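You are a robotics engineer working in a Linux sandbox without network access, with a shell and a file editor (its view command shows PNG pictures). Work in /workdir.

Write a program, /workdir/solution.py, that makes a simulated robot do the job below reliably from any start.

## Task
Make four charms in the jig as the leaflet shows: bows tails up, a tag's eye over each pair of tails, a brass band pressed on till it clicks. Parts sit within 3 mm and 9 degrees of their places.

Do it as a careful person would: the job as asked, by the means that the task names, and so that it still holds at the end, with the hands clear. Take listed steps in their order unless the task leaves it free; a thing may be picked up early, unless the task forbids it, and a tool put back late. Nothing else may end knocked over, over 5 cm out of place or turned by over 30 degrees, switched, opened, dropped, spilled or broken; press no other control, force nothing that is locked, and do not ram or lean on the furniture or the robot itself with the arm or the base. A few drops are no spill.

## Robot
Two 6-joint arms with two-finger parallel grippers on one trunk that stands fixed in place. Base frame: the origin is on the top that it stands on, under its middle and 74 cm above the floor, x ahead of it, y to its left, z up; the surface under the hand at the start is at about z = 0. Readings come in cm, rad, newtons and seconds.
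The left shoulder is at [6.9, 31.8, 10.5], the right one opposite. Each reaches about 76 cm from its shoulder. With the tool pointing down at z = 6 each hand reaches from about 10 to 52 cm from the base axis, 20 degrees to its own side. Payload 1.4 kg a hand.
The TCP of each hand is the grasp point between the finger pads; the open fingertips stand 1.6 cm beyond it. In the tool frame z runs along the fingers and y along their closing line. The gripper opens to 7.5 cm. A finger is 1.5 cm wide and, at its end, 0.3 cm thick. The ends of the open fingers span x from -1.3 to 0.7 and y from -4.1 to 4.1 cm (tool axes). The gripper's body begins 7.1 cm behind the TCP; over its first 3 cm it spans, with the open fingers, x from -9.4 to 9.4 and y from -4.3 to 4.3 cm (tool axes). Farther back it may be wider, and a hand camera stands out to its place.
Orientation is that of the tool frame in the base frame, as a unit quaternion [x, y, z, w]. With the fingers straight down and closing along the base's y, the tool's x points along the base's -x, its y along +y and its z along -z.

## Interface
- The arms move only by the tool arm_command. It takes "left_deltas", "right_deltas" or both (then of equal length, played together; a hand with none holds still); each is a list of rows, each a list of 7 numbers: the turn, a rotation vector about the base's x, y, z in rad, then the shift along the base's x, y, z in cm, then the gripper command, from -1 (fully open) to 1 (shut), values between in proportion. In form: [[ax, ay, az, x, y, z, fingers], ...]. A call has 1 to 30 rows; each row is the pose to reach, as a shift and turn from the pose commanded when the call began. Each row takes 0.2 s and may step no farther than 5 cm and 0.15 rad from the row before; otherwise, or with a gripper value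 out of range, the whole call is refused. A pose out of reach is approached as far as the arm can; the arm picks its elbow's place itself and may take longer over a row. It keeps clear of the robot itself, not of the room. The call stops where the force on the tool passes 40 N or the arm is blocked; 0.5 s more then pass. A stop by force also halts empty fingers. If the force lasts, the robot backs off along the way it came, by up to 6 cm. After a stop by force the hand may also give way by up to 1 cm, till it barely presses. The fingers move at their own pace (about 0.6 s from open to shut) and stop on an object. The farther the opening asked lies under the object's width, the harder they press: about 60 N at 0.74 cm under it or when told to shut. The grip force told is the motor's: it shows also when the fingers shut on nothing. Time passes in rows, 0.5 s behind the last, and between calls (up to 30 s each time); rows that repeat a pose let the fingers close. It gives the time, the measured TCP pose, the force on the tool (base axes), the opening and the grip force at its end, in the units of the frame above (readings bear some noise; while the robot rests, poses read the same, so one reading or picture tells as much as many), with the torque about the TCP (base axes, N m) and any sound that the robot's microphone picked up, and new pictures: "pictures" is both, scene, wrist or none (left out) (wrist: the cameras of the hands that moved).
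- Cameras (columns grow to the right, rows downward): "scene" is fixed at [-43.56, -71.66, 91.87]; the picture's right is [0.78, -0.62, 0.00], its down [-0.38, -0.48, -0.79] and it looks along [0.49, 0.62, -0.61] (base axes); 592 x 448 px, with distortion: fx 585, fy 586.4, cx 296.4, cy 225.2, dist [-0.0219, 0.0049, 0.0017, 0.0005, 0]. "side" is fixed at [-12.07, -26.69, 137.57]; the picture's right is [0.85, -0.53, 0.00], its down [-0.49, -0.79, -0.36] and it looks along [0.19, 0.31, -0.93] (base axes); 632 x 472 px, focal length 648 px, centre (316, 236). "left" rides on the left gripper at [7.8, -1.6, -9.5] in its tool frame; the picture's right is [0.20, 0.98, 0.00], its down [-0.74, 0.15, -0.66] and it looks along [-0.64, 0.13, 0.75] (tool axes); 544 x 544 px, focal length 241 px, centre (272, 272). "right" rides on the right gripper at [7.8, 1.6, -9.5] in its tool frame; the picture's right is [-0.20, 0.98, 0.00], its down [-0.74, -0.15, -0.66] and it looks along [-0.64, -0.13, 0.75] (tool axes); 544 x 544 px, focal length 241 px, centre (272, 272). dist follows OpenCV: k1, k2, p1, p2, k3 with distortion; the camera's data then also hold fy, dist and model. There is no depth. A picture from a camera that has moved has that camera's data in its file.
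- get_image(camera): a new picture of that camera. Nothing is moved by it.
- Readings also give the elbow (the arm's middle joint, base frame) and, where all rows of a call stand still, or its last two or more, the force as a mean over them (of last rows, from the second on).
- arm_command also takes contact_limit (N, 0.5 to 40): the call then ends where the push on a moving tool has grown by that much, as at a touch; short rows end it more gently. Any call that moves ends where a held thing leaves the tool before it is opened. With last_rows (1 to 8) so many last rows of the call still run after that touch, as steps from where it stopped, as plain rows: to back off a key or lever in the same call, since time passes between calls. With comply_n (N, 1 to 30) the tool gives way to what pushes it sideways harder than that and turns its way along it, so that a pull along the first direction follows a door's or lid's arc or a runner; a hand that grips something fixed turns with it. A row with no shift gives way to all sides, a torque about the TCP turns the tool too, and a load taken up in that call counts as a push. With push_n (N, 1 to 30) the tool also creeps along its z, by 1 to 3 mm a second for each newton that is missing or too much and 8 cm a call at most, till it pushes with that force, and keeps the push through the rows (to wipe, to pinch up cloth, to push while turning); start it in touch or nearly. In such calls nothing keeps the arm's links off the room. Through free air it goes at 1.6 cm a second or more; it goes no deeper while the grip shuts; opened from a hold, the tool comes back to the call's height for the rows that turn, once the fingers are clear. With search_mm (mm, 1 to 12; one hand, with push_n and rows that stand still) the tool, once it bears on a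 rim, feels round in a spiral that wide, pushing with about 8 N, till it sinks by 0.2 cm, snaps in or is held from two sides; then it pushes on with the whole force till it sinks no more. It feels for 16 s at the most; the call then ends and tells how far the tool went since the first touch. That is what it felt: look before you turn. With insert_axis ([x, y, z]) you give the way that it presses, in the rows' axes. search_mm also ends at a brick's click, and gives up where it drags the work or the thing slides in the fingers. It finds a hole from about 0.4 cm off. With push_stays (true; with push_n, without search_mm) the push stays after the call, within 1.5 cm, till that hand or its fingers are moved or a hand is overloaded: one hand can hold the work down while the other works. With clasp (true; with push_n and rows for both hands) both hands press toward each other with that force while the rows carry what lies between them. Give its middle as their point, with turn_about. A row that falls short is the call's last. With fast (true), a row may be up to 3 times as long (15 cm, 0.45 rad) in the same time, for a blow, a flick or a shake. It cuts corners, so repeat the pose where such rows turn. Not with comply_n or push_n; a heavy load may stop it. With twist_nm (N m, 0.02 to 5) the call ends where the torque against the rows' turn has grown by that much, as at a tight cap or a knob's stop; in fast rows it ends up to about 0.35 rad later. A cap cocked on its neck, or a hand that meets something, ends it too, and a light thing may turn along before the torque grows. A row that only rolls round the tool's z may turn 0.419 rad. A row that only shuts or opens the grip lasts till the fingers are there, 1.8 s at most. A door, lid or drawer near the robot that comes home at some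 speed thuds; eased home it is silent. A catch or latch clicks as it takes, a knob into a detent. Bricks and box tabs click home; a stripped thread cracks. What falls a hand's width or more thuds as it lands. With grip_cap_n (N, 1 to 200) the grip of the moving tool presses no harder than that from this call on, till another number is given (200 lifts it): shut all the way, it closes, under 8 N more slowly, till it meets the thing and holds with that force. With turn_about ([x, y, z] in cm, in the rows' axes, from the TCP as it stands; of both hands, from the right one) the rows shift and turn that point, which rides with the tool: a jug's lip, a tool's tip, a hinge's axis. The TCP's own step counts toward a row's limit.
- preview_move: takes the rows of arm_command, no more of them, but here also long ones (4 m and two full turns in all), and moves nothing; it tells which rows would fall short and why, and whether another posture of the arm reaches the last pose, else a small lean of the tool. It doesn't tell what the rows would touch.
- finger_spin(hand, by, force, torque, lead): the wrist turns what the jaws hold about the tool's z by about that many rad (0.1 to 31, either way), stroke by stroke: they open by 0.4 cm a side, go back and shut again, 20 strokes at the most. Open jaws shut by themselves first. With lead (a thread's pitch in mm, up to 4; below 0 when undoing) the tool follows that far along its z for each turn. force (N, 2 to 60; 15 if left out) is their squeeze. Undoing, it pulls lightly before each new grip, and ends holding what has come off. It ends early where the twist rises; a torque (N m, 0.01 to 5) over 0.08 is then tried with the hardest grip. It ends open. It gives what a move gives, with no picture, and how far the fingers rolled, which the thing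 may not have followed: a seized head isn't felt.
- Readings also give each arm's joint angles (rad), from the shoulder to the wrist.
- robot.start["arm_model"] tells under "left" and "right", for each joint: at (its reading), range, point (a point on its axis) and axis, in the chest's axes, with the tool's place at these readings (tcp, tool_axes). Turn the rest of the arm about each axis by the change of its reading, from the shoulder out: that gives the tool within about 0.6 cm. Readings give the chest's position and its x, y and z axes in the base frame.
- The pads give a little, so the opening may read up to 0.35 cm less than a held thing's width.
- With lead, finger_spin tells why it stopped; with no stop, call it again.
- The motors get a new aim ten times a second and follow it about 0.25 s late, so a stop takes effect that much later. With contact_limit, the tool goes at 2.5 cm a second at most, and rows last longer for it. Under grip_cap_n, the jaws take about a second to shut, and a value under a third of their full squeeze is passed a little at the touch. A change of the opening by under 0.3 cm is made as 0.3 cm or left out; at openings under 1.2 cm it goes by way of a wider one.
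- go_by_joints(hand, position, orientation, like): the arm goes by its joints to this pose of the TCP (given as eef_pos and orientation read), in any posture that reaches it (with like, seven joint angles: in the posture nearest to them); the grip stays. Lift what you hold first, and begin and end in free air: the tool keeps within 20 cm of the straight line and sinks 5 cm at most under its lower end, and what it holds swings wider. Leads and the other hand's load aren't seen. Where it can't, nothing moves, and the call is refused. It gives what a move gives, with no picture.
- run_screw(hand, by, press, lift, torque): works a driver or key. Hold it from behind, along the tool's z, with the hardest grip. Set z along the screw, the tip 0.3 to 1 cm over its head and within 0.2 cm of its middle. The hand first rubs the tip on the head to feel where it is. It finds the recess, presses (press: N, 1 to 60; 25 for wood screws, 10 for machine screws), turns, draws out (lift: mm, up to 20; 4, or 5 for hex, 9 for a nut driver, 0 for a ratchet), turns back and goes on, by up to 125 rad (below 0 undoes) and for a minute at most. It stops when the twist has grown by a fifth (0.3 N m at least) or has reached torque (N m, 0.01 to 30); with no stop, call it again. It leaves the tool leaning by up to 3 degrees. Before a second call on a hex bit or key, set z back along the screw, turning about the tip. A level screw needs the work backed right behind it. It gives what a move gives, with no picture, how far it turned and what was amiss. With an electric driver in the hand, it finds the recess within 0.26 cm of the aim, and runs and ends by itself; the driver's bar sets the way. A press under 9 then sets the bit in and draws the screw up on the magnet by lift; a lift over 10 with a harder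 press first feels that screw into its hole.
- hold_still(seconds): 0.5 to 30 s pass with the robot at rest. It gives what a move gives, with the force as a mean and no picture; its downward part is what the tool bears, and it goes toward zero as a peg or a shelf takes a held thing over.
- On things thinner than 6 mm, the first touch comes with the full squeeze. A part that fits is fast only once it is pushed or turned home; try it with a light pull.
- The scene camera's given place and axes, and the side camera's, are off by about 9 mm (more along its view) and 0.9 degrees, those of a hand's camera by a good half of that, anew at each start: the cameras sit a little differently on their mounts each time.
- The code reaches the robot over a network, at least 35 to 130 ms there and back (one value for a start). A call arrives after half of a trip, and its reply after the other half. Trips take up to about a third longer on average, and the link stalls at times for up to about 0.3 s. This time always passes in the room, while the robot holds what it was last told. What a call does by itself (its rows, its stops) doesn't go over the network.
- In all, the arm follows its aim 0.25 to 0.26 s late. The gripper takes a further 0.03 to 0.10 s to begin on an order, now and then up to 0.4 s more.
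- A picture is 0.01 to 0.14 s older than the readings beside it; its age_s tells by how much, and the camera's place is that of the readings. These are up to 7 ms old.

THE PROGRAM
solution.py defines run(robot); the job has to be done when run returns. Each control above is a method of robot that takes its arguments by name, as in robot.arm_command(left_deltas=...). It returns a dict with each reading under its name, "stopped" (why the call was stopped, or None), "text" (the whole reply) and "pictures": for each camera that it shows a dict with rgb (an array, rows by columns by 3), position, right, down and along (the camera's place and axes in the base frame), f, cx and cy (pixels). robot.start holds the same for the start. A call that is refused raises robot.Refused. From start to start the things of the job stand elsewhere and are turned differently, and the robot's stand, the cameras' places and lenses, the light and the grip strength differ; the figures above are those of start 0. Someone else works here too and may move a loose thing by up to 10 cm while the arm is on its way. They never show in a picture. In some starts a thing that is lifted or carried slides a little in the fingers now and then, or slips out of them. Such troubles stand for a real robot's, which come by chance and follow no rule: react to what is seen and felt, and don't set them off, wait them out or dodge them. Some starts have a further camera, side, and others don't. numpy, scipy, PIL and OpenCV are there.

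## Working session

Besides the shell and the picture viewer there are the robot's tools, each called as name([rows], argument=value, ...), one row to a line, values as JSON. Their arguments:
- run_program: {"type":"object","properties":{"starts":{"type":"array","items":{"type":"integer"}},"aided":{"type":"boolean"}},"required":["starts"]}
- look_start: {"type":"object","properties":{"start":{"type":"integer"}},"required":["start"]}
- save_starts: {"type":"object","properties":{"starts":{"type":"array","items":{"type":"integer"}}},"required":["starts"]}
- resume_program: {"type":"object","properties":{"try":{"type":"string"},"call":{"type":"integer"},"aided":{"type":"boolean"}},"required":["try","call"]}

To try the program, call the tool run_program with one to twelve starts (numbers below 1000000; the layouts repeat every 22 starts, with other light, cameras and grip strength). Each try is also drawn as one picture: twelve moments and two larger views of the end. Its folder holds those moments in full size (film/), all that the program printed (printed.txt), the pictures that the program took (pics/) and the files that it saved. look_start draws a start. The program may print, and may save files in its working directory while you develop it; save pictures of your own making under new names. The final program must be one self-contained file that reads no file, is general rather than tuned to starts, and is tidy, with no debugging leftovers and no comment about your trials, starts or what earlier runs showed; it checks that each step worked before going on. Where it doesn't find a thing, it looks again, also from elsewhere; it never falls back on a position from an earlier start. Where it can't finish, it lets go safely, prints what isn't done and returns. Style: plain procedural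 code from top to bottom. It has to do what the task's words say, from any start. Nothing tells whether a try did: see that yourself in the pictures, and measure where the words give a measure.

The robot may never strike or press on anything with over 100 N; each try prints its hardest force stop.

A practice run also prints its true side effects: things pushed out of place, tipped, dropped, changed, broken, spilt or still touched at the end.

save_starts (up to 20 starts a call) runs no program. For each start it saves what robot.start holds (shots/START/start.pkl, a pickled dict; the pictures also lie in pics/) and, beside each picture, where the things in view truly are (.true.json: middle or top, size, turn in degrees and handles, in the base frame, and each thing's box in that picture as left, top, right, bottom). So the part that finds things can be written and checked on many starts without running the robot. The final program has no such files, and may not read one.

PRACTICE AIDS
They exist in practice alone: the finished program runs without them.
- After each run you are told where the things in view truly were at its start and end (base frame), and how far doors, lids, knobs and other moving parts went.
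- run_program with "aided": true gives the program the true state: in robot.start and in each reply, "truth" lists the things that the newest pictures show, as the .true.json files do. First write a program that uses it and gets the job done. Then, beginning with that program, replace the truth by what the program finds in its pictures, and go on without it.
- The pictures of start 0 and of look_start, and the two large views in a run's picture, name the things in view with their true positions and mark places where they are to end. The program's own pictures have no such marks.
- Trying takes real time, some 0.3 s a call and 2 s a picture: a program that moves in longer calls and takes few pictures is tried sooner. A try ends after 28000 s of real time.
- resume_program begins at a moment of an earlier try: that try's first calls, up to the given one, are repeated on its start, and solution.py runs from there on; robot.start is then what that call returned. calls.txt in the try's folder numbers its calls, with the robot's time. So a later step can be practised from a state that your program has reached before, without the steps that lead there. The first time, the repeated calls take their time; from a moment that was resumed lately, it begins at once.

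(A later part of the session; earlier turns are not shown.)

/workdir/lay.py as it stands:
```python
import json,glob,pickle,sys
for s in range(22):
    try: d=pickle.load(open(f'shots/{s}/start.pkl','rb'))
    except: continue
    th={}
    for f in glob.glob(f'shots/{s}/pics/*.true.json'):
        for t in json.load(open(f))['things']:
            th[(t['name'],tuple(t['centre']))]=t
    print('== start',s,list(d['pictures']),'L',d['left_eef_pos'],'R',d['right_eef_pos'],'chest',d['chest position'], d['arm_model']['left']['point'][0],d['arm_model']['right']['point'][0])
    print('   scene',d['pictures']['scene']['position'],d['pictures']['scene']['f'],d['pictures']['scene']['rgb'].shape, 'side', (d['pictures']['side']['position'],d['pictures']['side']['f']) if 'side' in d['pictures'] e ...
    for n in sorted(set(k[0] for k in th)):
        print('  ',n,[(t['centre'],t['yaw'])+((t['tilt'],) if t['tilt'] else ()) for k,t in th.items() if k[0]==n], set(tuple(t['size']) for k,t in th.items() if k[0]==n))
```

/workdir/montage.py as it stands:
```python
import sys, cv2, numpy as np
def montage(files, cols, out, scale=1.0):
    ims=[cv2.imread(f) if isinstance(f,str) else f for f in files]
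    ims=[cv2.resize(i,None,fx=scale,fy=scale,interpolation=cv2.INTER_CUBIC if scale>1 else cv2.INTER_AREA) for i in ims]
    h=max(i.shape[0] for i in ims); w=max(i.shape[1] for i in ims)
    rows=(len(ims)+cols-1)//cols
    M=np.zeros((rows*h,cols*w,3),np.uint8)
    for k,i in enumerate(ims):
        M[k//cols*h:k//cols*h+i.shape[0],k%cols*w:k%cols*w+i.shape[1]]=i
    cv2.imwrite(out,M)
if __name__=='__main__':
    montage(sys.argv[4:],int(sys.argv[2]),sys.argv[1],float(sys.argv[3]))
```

```bash
cd /workdir; python3 lay.py | sed -n '/start 20/,$p'; for s in 22 23 24 25 26 27 28; do python3 -c "
import pickle
d=pickle.load(open('shots/$s/start.pkl','rb'))
print($s,{k:(v['position'],v['f'],v['rgb'].shape) for k,v in d['pictures'].items()})"; done
python3 montage.py v/a.png 3 1 shots/{1,2,3,4,5,6,7,8,9}/pics/000_side.png
python3 montage.py v/b.png 3 1 shots/{10,11,12,13,14,15,16,17,18}/pics/000_side.png
```

```text
== start 20 ['scene', 'right', 'left', 'side'] L [39.66, 29.65, 11.77] R [39.79, -29.65, 12.24] chest [0.01, 0.02, 10.51] [6.0, 30.0, -4.09] [6.0, -30.0, -4.09]
   scene [ 29.24 -80.01  37.51] 554.0 (448, 592, 3) side (array([ -5.54,   6.43, 107.81]), 530.7) 240.7 (544, 544, 3) 240.7 False
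   blank tag [([19.5, -5.7, 2.0], -13.0), ([18.5, -10.0, 2.0], -13.0), ([17.5, -14.2, 2.0], -13.0), ([16.5, -18.5, 2.0], -13.0)] {(5.2, 1.8, 0.3)}
   bow holder [([18.6, 44.9, 0.8], -56.0)] {(14.4, 10.4, 1.6)}
   box of crimp bands [([63.6, -29.0, 4.0], -96.0)] {(15.0, 11.0, 8.0)}
   brass crimp band [([40.6, 8.1, 0.5], 35.0), ([35.2, -13.7, 0.5], -104.0), ([30.7, -32.7, 0.5], -2.0), ([12.5, 15.9, 0.5], -166.0)] {(1.2, 1.2, 1.0)}
   leaflet [([54.4, 5.2, 13.3], -91.0)] {(42.0, 19.3, 26.5)}
   stiff-tailed bow [([14.0, 46.1, 2.8], -56.0), ([18.0, 40.1, 2.8], -56.0), ([19.3, 49.7, 2.8], -56.0), ([23.3, 43.7, 2.8], -56.0)] {(4.6, 0.8, 4.0)}
   tag rest [([20.9, -12.8, 0.9], -103.0)] {(17.6, 13.2, 1.8)}
== start 21 ['scene', 'right', 'left', 'side'] L [30.73, 29.7, 11.88] R [39.64, -29.67, 12.19] chest [-0.01, -0.0, 10.5] [6.0, 30.0, -4.09] [6.0, -30.0, -4.09]
   scene [ 21.06 -81.37 106.15] 585.0 (448, 592, 3) side (array([-30.38, -39.92,  82.23]), 637.0) 240.7 (544, 544, 3) 240.7 False
   blank tag [([26.7, -10.5, 2.0], 13.0), ([27.7, -14.8, 2.0], 13.0), ([28.7, -19.1, 2.0], 13.0), ([29.8, -23.4, 2.0], 13.0)] {(5.2, 1.8, 0.3)}
   bow holder [([16.9, 46.0, 0.8], -66.0)] {(14.4, 10.4, 1.6)}
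   box of crimp bands [([63.6, -29.0, 4.0], -96.0)] {(15.0, 11.0, 8.0)}
   brass crimp band [([19.6, 12.3, 0.6], 92.0, 90), ([12.5, 21.2, 0.5], 179.0), ([13.9, 11.1, 0.5], -69.0), ([15.6, -24.7, 0.5], 139.0)] {(1.2, 1.2, 1.0)}
   leaflet [([46.4, 22.6, 13.3], -89.0)] {(42.0, 19.3, 26.5)}
   stiff-tailed bow [([12.5, 48.0, 2.8], -66.0), ([15.4, 41.5, 2.8], -66.0), ([18.3, 50.6, 2.8], -66.0), ([21.3, 44.1, 2.8], -66.0)] {(4.6, 0.8, 4.0)}
   tag rest [([31.1, -16.2, 0.9], -77.0)] {(17.6, 13.2, 1.8)}
22 {'scene': (array([-20.15, -51.93,  72.53]), 552.0, (448, 592, 3)), 'right': (array([ 32.23, -28.11,  21.81]), 240.7, (544, 544, 3)), 'left': (array([11.11, 61.14, 21.12]), 240.7, (544, 544, 3)), 'side': (array([  0.53,  -0.98, 110.39]), 520.3, (472, 632, 3))}
23 {'scene': (array([  50.27, -108.29,  128.76]), 585.0, (448, 592, 3)), 'right': (array([ 32.01, -28.11,  21.83]), 240.7, (544, 544, 3)), 'left': (array([32.12, 27.99, 21.25]), 240.7, (544, 544, 3)), 'side': (array([-16.1 , -49.04,  78.64]), 632.3, (472, 632, 3))}
24 {'scene': (array([-25.94, -44.03,  76.17]), 585.0, (448, 592, 3)), 'right': (array([ 32.36, -28.04,  21.73]), 240.7, (544, 544, 3)), 'left': (array([32.01, 28.21, 21.36]), 240.7, (544, 544, 3)), 'side': (array([ 36.65,  19.87, 146.29]), 648.4, (472, 632, 3))}
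25 {'scene': (array([-115.82, -121.02,  153.75]), 585.0, (448, 592, 3)), 'right': (array([  8.18, -52.39,  21.95]), 240.7, (544, 544, 3)), 'left': (array([31.77, 27.98, 21.99]), 240.7, (544, 544, 3)), 'side': (array([ -3.95,  18.58, 103.72]), 563.0, (472, 632, 3))}
26 {'scene': (array([  52.85, -126.02,  134.09]), 585.0, (448, 592, 3)), 'right': (array([ 32.19, -28.19,  21.78]), 240.7, (544, 544, 3)), 'left': (array([32.15, 28.1 , 21.34]), 240.7, (544, 544, 3)), 'side': (array([ -0.19,  -0.14, 104.72]), 505.9, (472, 632, 3))}
27 {'scene': (array([ 18.97, -80.83,  39.45]), 528.8, (448, 592, 3)), 'right': (array([ 32.27, -27.91,  21.69]), 240.7, (544, 544, 3)), 'left': (array([31.86, 28.15, 21.35]), 240.7, (544, 544, 3)), 'side': (array([ -5.17,  -7.67, 100.2 ]), 484.7, (472, 632, 3))}
28 {'scene': (array([  45.71, -153.12,  118.6 ]), 585.0, (448, 592, 3)), 'right': (array([ 32.23, -28.25,  21.76]), 240.7, (544, 544, 3)), 'left': (array([32.12, 28.14, 21.31]), 240.7, (544, 544, 3)), 'side': (array([ -0.6 , -16.44, 111.97]), 590.9, (472, 632, 3))}
```

View /workdir/v/a.png

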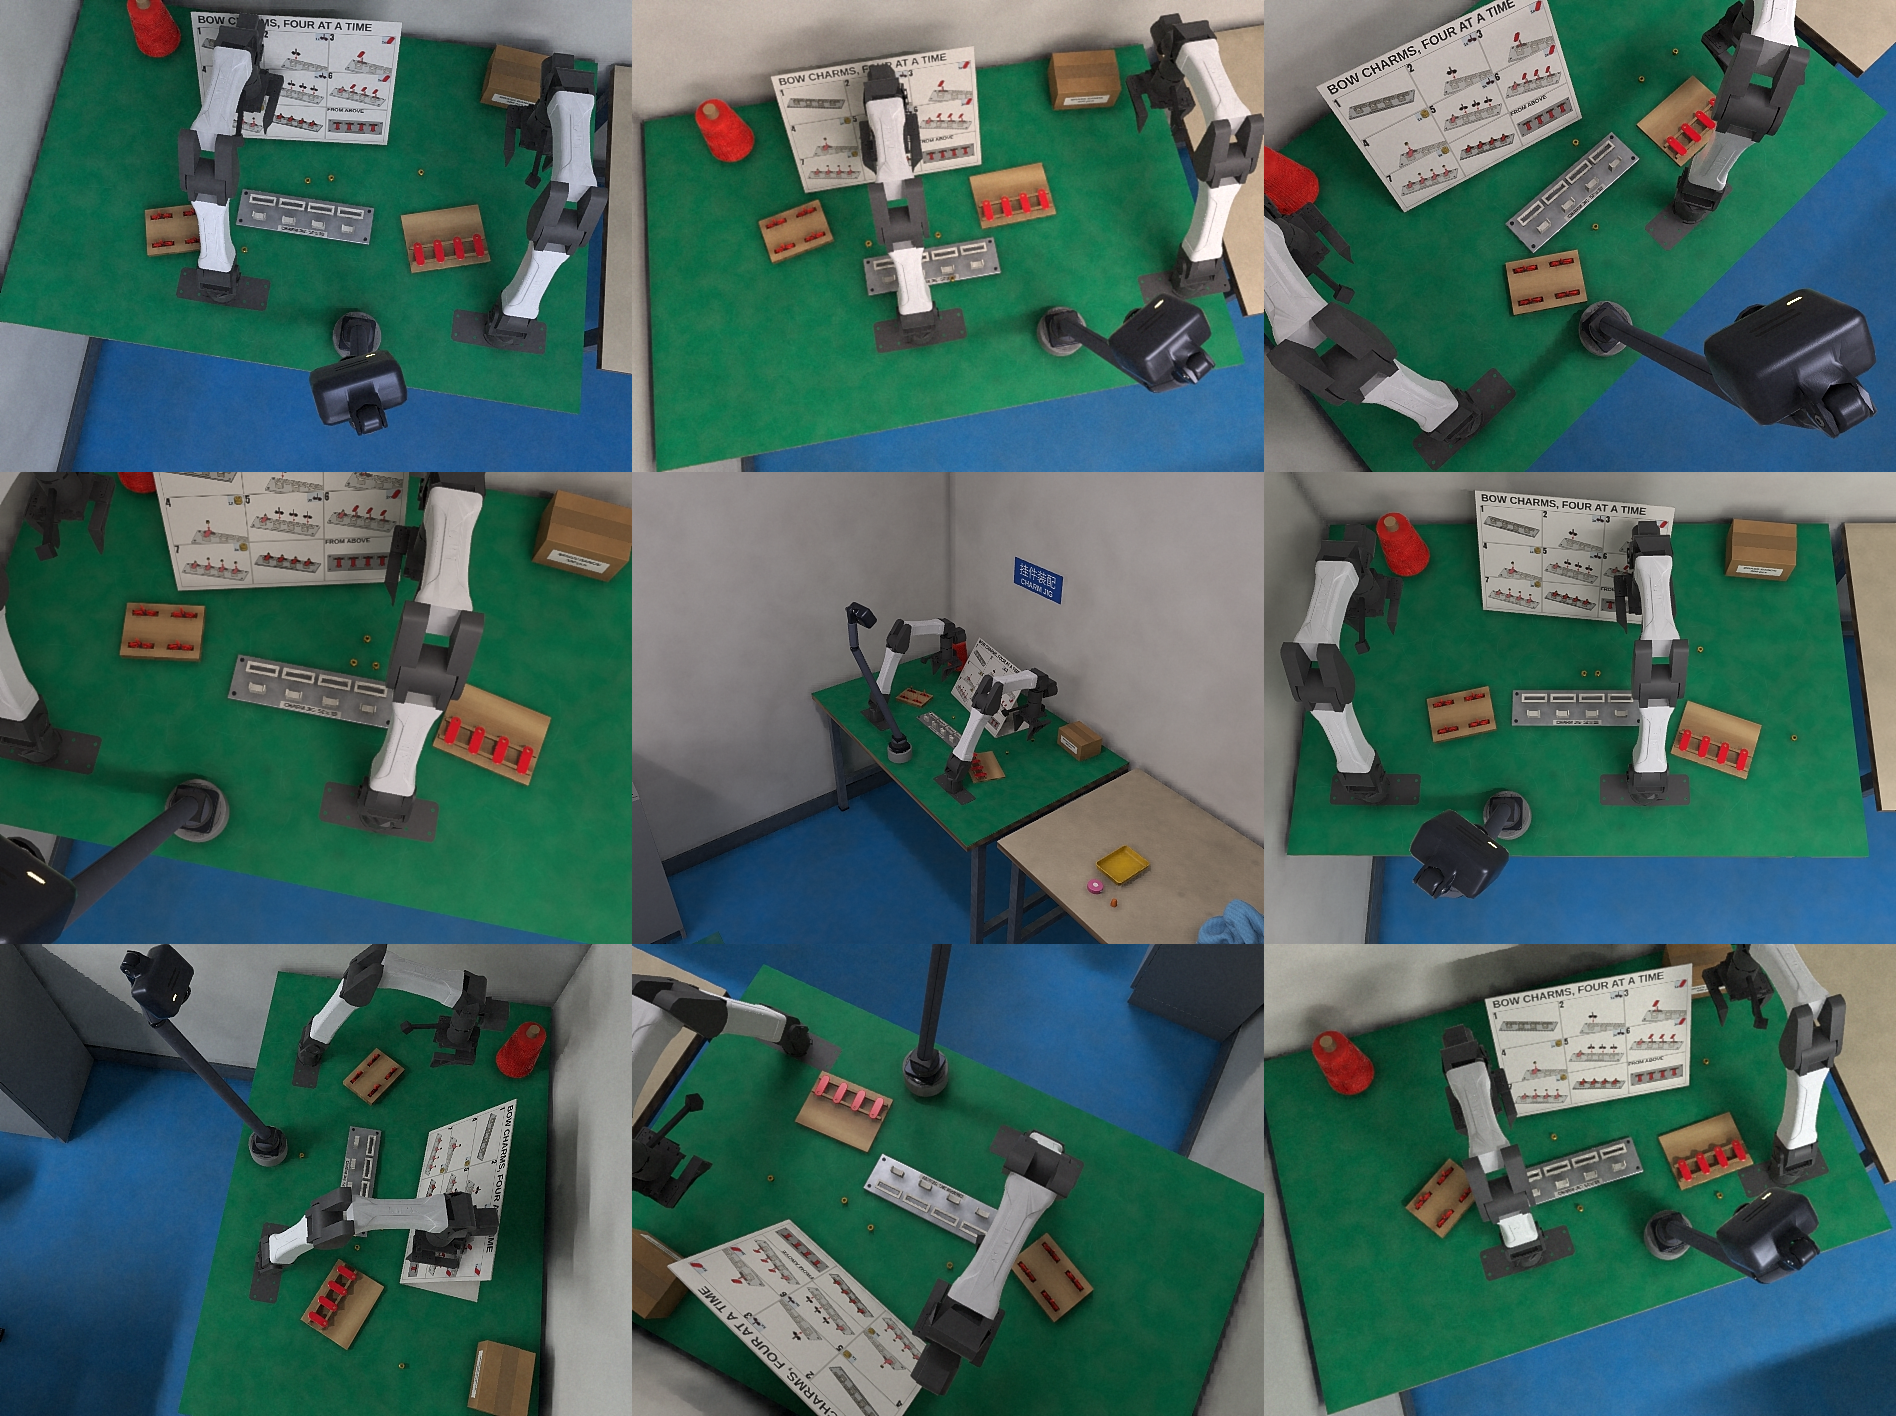

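look_start(start=9)

```text
time: 0.0
left_eef_pos: [30.45, 29.71, 13.22]
left_orientation: [0.0, 1.0, -0.002, -0.006]
left_contact_force: [-0.2, -0.3, 0.4]
left_torque: [-0.01, 0.0, 0.03]
left_finger_gap: 7.51
left_finger_force: 0.0
left_joint angles: [0.009, 0.072, 0.0, 1.724, 1.356, 1.567, 0.007]
left_elbow: [9.89, 29.99, 36.8]
right_eef_pos: [39.71, -29.67, 12.38]
right_orientation: [0.0, 1.0, 0.002, -0.009]
right_contact_force: [0.3, 0.5, 0.5]
right_torque: [-0.01, -0.03, 0.02]
right_finger_gap: 7.51
right_finger_force: 0.1
right_joint angles: [0.007, 0.447, 0.0, 1.283, 1.429, 1.567, 0.007]
right_elbow: [19.39, -29.9, 34.32]
chest position: [0.01, 0.01, 10.48]
chest axes: [[1.0, 0.0, 0.0], [0.0, 1.0, 0.0], [0.0, 0.0, 1.0]]
pictures: runs/003_start9/pics/000_scene.png, runs/003_start9/pics/000_right.png, runs/003_start9/pics/000_left.png, runs/003_start9/pics/000_side.png
```

View /workdir/runs/003_start9/pics/000_scene.png

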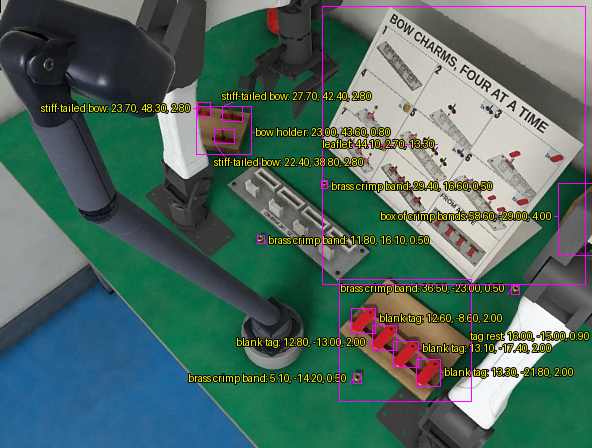

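```bash
cd /workdir; python3 -c "
import cv2
i=cv2.imread('shots/9/pics/000_scene.png')[0:310,200:592]
cv2.imwrite('v/c.png',cv2.resize(i,None,fx=4,fy=4,interpolation=cv2.INTER_CUBIC))"; python3 montage.py v/a.png 3 1 shots/{1,2,3,4,9,21}/pics/000_left.png shots/{3,6,16}/pics/000_right.png
```

```text
(no output)
```

View /workdir/v/c.png

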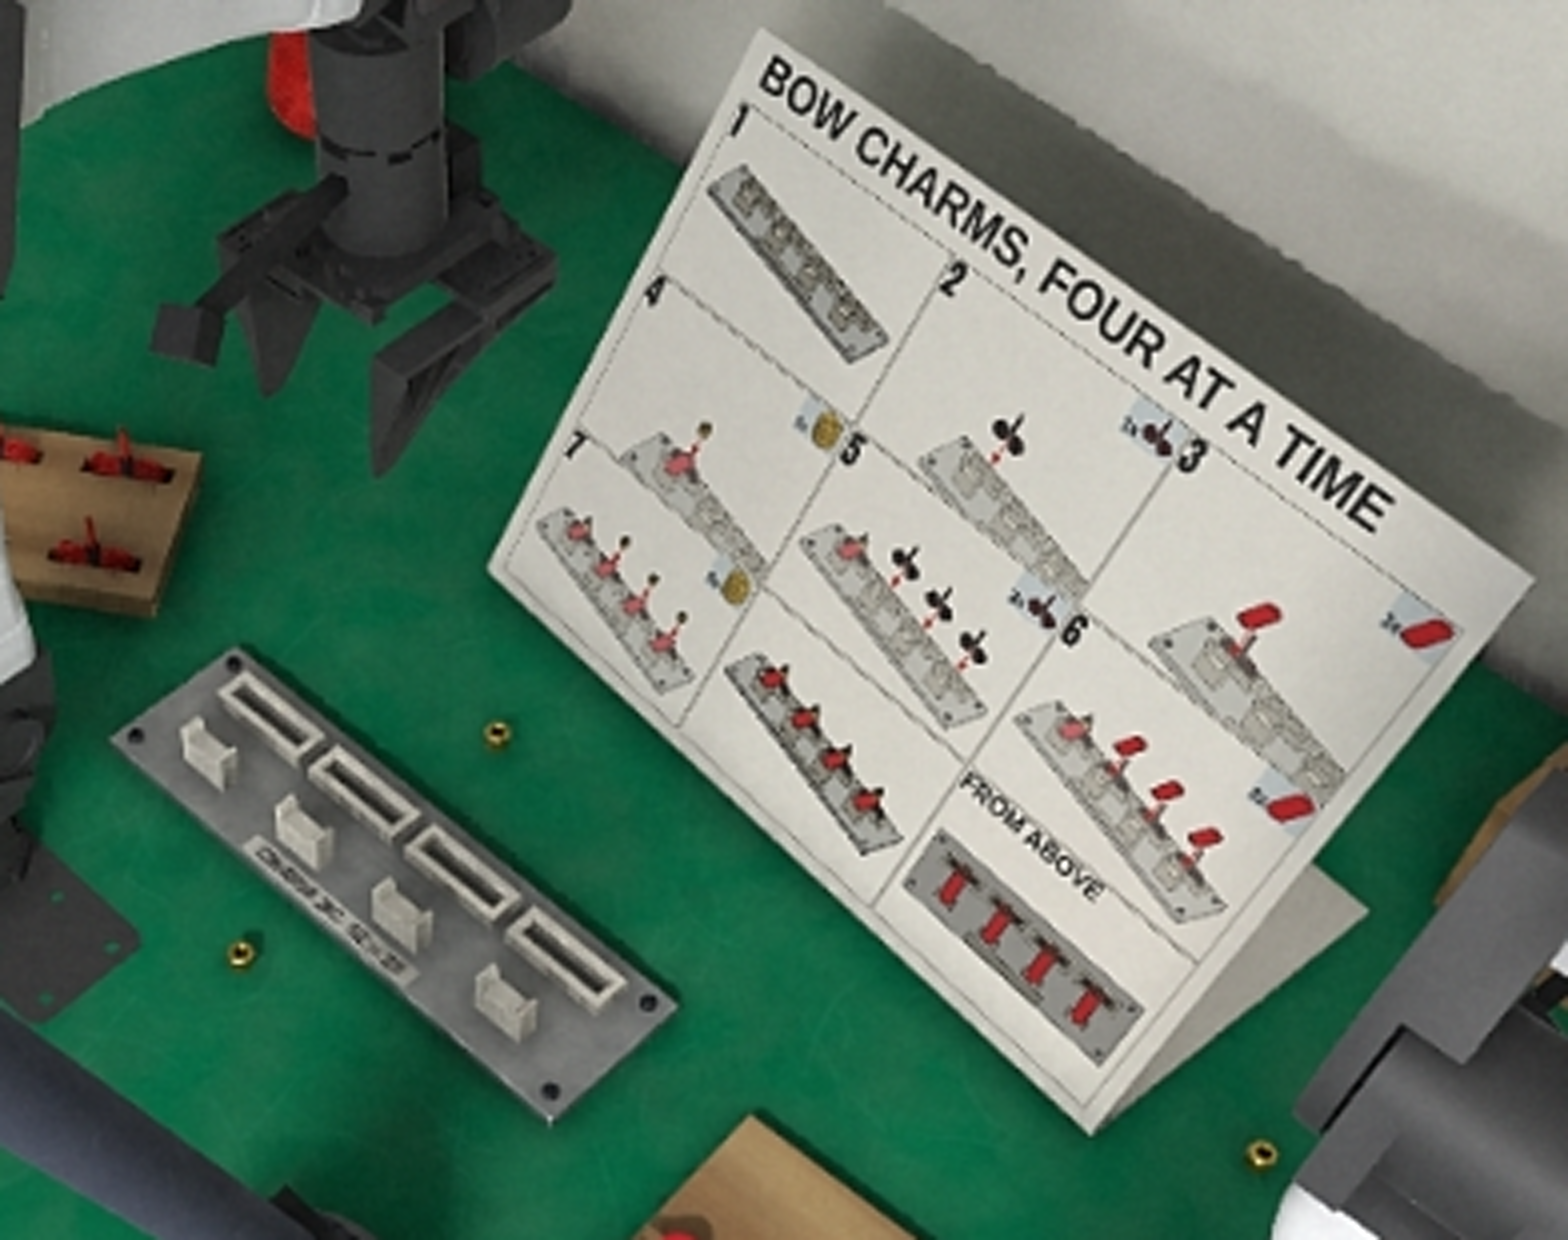

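View /workdir/v/a.png

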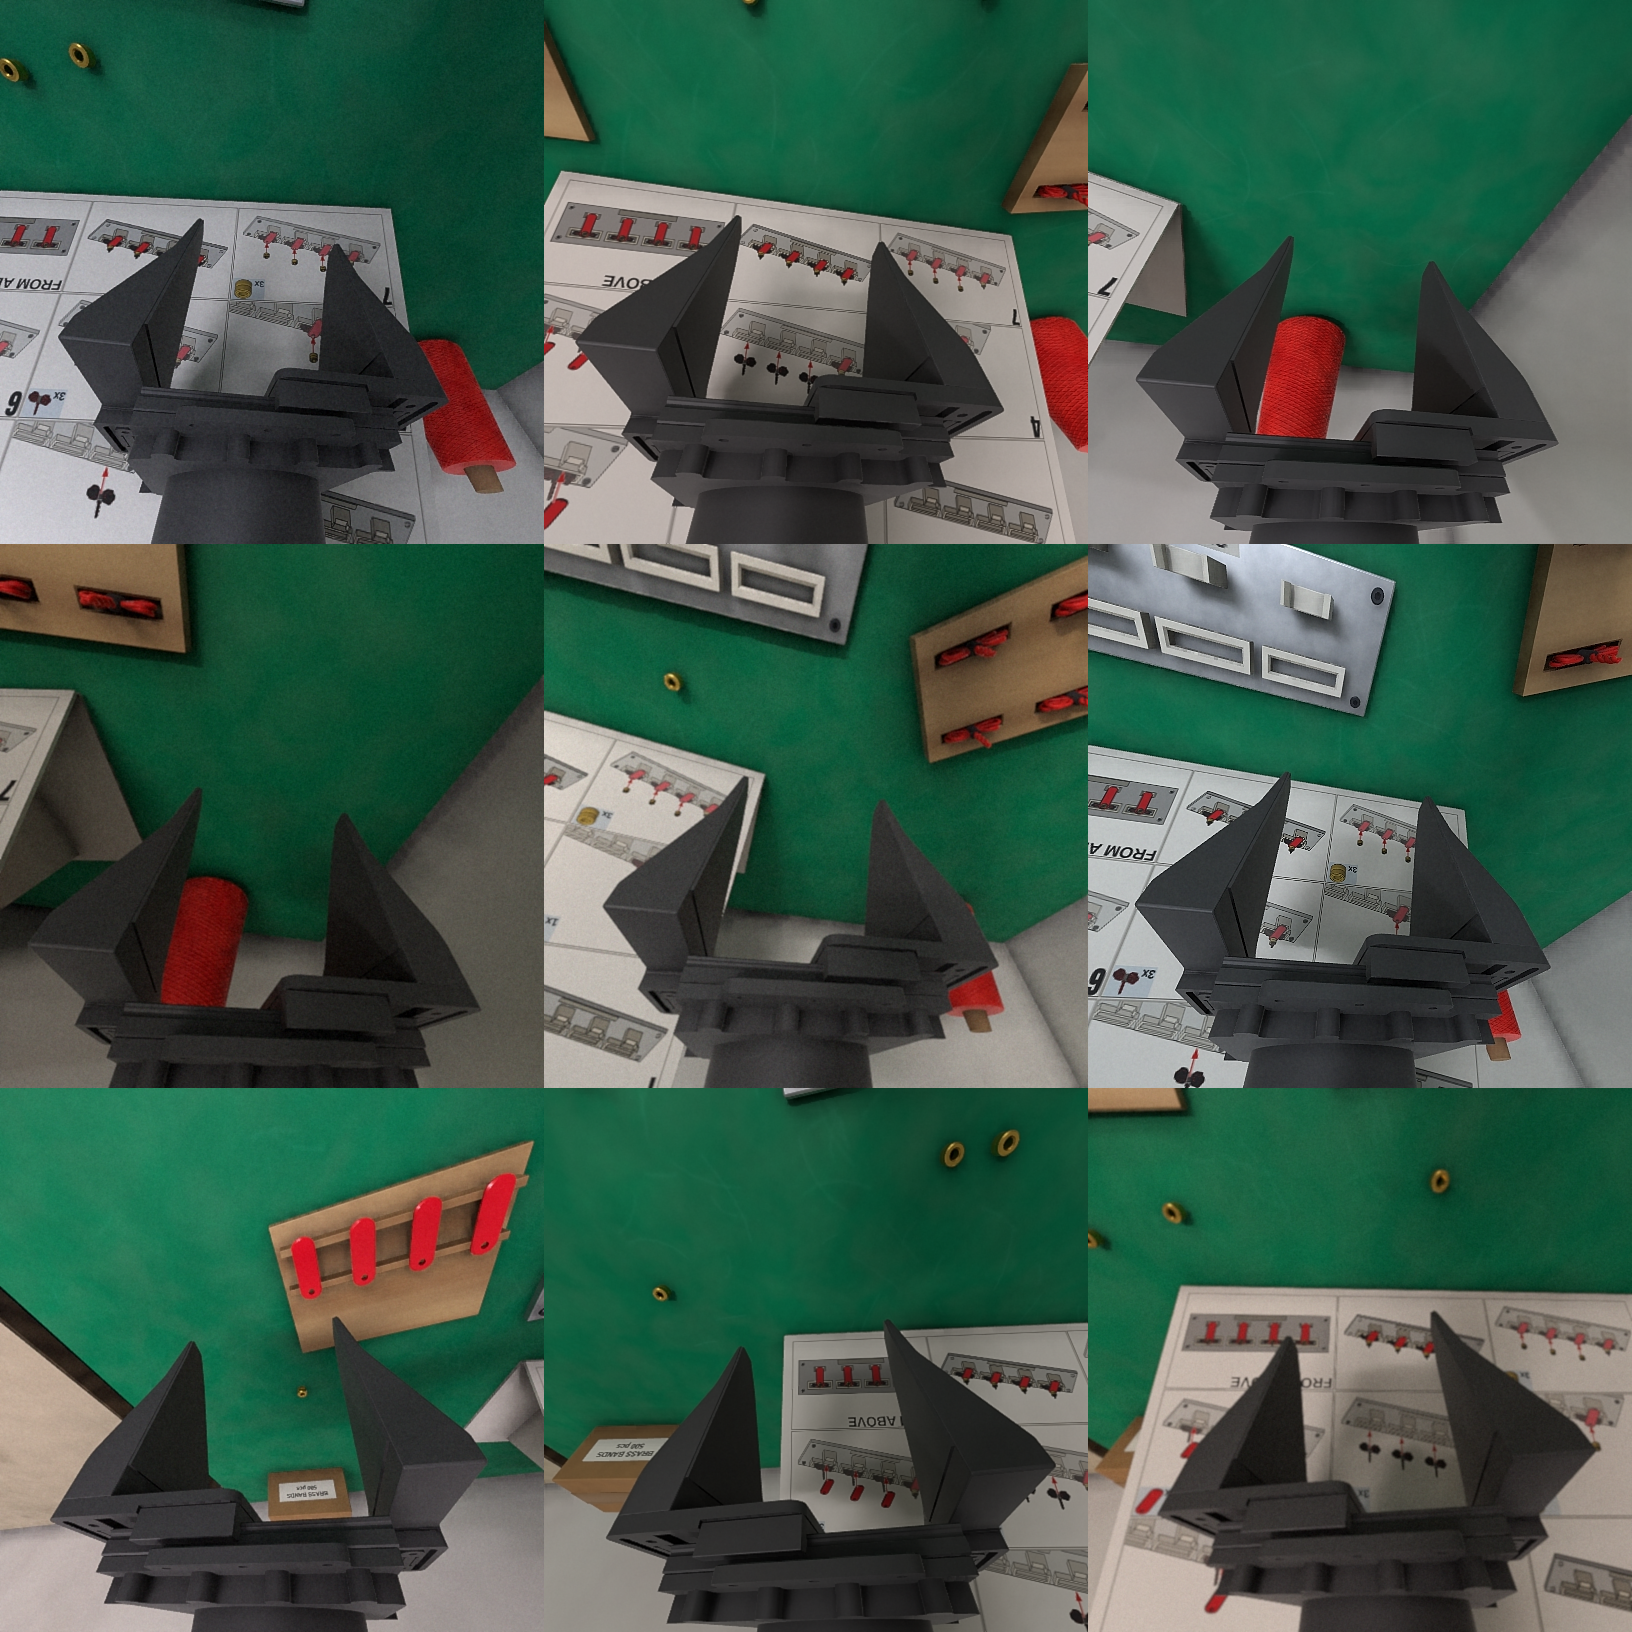

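```bash
cd /workdir; cat > exp_head.py <<'E'
import numpy as np, pickle, time, os
from scipy.spatial.transform import Rotation as Rot
LOG=[]
S={}
def Rdown(yaw, pitch=0.0):
    # pitch>0 : fingers lean outward (away from the camera side)
    return Rot.from_euler('z',yaw,degrees=True).as_matrix()@Rot.from_euler('y',-pitch,degrees=True).as_matrix()@np.diag([-1.,1,-1])
def note(r,tag=''):
    S['r']=r; LOG.append((tag,r)); return r
def pose(h):
    r=S['r']; return np.array(r[h+'_eef_pos']),Rot.from_quat(r[h+'_orientation']).as_matrix()
def show(h,tag=''):
    r=S['r']; p,R=pose(h)
    print(tag,'t',r['time'],'p',p,'rv',np.round(Rot.from_matrix(R@np.diag([-1.,1,-1])).as_euler('xyz',degrees=True),2),'F',r[h+'_contact_force'],'gap',r[h+'_finger_gap'],r[h+'_finger_force'],r['stopped'], [l for l in r['text'].split('\n') if not l.startswith(('left_','right_','chest','time','pictures'))])
def delta(h,dp,rv=(0,0,0),g=None,step=3.0,n=None,hold=0,tag='',**kw):
    dp=np.array(dp,float); rv=np.array(rv,float)
    if g is None: g=S.get('g'+h,-1)
    S['g'+h]=g
    if n is None: n=int(max(1,np.ceil(np.linalg.norm(dp)/step),np.ceil(np.linalg.norm(rv)/0.12)))
    rows=[list(rv*k/n)+list(dp*k/n)+[g] for k in range(1,n+1)]
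    rows+= [rows[-1]]*hold
    rows=[[float(v) for v in r] for r in rows]
    return note(S['robot'].arm_command(**{h+'_deltas':rows},**kw),tag)
def go(h,p,R=None,**kw):
    p0,R0=pose(h)
    rv=(0,0,0) if R is None else Rot.from_matrix(R@R0.T).as_rotvec()
    return delta(h,np.array(p)-p0,rv,**kw)
def snap(c,tag=''):
    r=S['robot'].get_image(camera=c); LOG.append((tag,r)); return r
def begin(robot):
    S['robot']=robot; note(robot.start,'start')
def end(name='log.pkl'):
    pickle.dump(LOG,open(name,'wb'))
E
cat > e1.py <<'E'
def run(robot):
    begin(robot); h='left'
    t0=time.time()
    print([m for m in dir(robot) if not m.startswith('_')])
    def at(p,R,tag,pic=True,**kw):
        go(h,p,R,**kw); show(h,tag+' 1 %s'%(p,))
        go(h,p,R,**kw); show(h,tag+' 2')
        go(h,p,R,tag=tag,**(dict(pictures='wrist') if pic else {}),**kw); show(h,tag+' 3')
    at([24,20,14],Rdown(-5),'jig14')
    print(S['r'].keys()); print(S['r']['text'])
    at([24,14,8],Rdown(-5),'jig8')
    at([24,14,5.5],Rdown(-5),'jig5')
    at([24,14,5.5],Rdown(-5),'jig5c',g=1)
    at([25,42,12],Rdown(34),'bow12',g=-1)
    at([27.7,42.4,7.5],Rdown(34),'bow7')
    at([24,20,14],Rdown(-5),'jig14',pic=False)
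    # small steps
    for ax in range(3):
        for sgn in (1,-1):
            for k in range(8):
                d=np.zeros(3); d[ax]=0.1*sgn
                delta(h,d); show(h,'small %d %d'%(ax,sgn))
    r=snap('left'); print(r.keys(), r['text'])
    at([15,-12,12],Rdown(3),'tag12')
    at([12.6,-8.6,5],Rdown(3),'tag5')
    print('real',time.time()-t0)
    end()
E
cat exp_head.py e1.py > solution.py
```

```text
(no output)
```

run_program(starts=[9], aided=true)

```text
start 9: the program ran to its end; ended at 71 s after 76 calls; force stops 0; side effects: none; picture: runs/004_start9/film.png
truly, at the start (base frame, cm): stiff-tailed bow middle [18.4, 44.8, 2.8], turned -56.0 degrees; blank tag middle [12.6, -8.6, 2.0], turned 3.0 degrees; stiff-tailed bow middle [22.4, 38.8, 2.8], turned -56.0 degrees; blank tag middle [12.8, -13.0, 2.0], turned 3.0 degrees; stiff-tailed bow middle [23.7, 48.3, 2.8], turned -56.0 degrees; blank tag middle [13.1, -17.4, 2.0], turned 3.0 degrees; stiff-tailed bow middle [27.7, 42.4, 2.8], turned -56.0 degrees; blank tag middle [13.3, -21.8, 2.0], turned 3.0 degrees; brass crimp band middle [5.1, -14.2, 0.5], turned 91.0 degrees; brass crimp band middle [11.8, 16.1, 0.5], turned 12.0 degrees; brass crimp band middle [29.4, 16.6, 0.5], turned -149.0 degrees; brass crimp band middle [36.5, -23.0, 0.5], turned 30.0 degrees; bow holder middle [23.0, 43.6, 0.8], turned -56.0 degrees; box of crimp bands middle [58.6, -29.0, 4.0], turned -96.0 degrees; leaflet middle [44.1, 2.7, 13.3], turned -97.0 degrees; tag rest middle [16.0, -15.0, 0.9], turned -87.0 degrees
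truly, at the end (base frame, cm): stiff-tailed bow middle [18.4, 44.8, 2.8], turned -56.0 degrees; blank tag middle [12.6, -8.6, 2.0], turned 3.0 degrees; stiff-tailed bow middle [22.4, 38.8, 2.8], turned -56.0 degrees; blank tag middle [12.8, -13.0, 2.0], turned 3.0 degrees; stiff-tailed bow middle [23.7, 48.3, 2.8], turned -56.0 degrees; blank tag middle [13.1, -17.4, 2.0], turned 3.0 degrees; stiff-tailed bow middle [27.7, 42.4, 2.8], turned -56.0 degrees; blank tag middle [13.3, -21.8, 2.0], turned 3.0 degrees; brass crimp band middle [5.1, -14.2, 0.5], turned 91.0 degrees; brass crimp band middle [11.8, 16.1, 0.5], turned 12.0 degrees; brass crimp band middle [29.4, 16.6, 0.5], turned -149.0 degrees; brass crimp band middle [36.5, -23.0, 0.5], turned 30.0 degrees; tag rest middle [16.0, -15.0, 0.9], turned -87.0 degrees; box of crimp bands middle [58.6, -29.0, 4.0], turned -96.0 degrees; leaflet middle [44.1, 2.7, 13.3], turned -97.0 degrees
ft joints allow a turn about the tool's z of: [2.618, -1.745]"]
small 2 -1 t 58.0 p [23.88 19.99 14.67] rv [-0.12  0.11 -5.27] F [1.2, 0.0, 2.1] gap 7.51 0.1 None ["left joints allow a turn about the tool's z of: [2.618, -1.745]"]
small 2 -1 t 58.9 p [23.87 20.   14.59] rv [-0.01  0.11 -5.27] F [0.6, 0.3, 1.0] gap 7.51 0.0 None ["left joints allow a turn about the tool's z of: [2.618, -1.745]"]
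small 2 -1 t 59.7 p [23.87 20.   14.48] rv [-0.01  0.11 -5.27] F [-0.2, 0.7, 0.6] gap 7.51 0.1 None ["left joints allow a turn about the tool's z of: [2.618, -1.745]"]
small 2 -1 t 60.6 p [23.96 20.04 14.39] rv [-0.11 -0.01 -5.16] F [-0.4, -0.6, 0.8] gap 7.51 0.0 None ["left joints allow a turn about the tool's z of: [2.618, -1.745]"]
small 2 -1 t 61.4 p [23.94 20.   14.34] rv [-0.11 -0.01 -5.16] F [-0.1, -0.3, 0.6] gap 7.51 0.2 None ["left joints allow a turn about the tool's z of: [2.618, -1.745]"]
small 2 -1 t 62.3 p [23.92 19.98 14.18] rv [-0.12  0.11 -5.16] F [-0.1, 0.2, 0.9] gap 7.51 0.0 None ["left joints allow a turn about the tool's z of: [2.618, -1.745]"]
small 2 -1 t 63.1 p [23.9  19.99 14.11] rv [-0.01  0.11 -5.27] F [-0.4, 0.0, 0.6] gap 7.51 0.1 None ["left joints allow a turn about the tool's z of: [2.618, -1.745]"]
dict_keys(['stopped', 'text', 'taken', 'truth', 'pictures']) taken
tag12 1 [15, -12, 12] t 66.3 p [ 15.13 -11.65  11.91] rv [-0.34  0.01  2.98] F [-2.3, 8.9, -3.4] gap 7.51 0.0 None ["left joints allow a turn about the tool's z of: [0.0, -0.698]"]
tag12 2 t 67.1 p [ 15.05 -11.75  11.99] rv [-0.34  0.01  2.75] F [-1.0, 2.9, -2.3] gap 7.51 0.1 None ['left hand out of reach, approached as far as the arm can: row 1 (row 1: joint 4 at its end (1 is at the shoulder); short by 0.5 cm and 0.017 rad)', "left joints allow a turn about the tool's z of: [0.0, -0.698]"]
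tag12 3 t 68.0 p [ 14.99 -11.94  11.87] rv [-0.57  0.02  3.32] F [0.7, -2.5, 2.1] gap 7.51 0.1 None ["left joints allow a turn about the tool's z of: [0.0, -0.698]"]
tag5 1 [12.6, -8.6, 5] t 69.2 p [12.64 -8.8   4.82] rv [0.81 0.21 3.32] F [2.3, -5.9, 0.1] gap 7.51 0.1 None ["left joints allow a turn about the tool's z of: [3.491, -0.698]"]
tag5 2 t 70.1 p [12.51 -8.52  4.89] rv [ 0.34 -0.01  2.86] F [1.0, -2.5, 0.8] gap 7.51 0.0 None ["left joints allow a turn about the tool's z of: [3.491, -0.698]"]
tag5 3 t 70.9 p [12.51 -8.5   4.9 ] rv [ 0.46 -0.01  2.86] F [-0.4, 1.0, -1.3] gap 7.51 0.1 None ["left joints allow a turn about the tool's z of: [3.491, -0.698]"]
real 193.57738089561462
```

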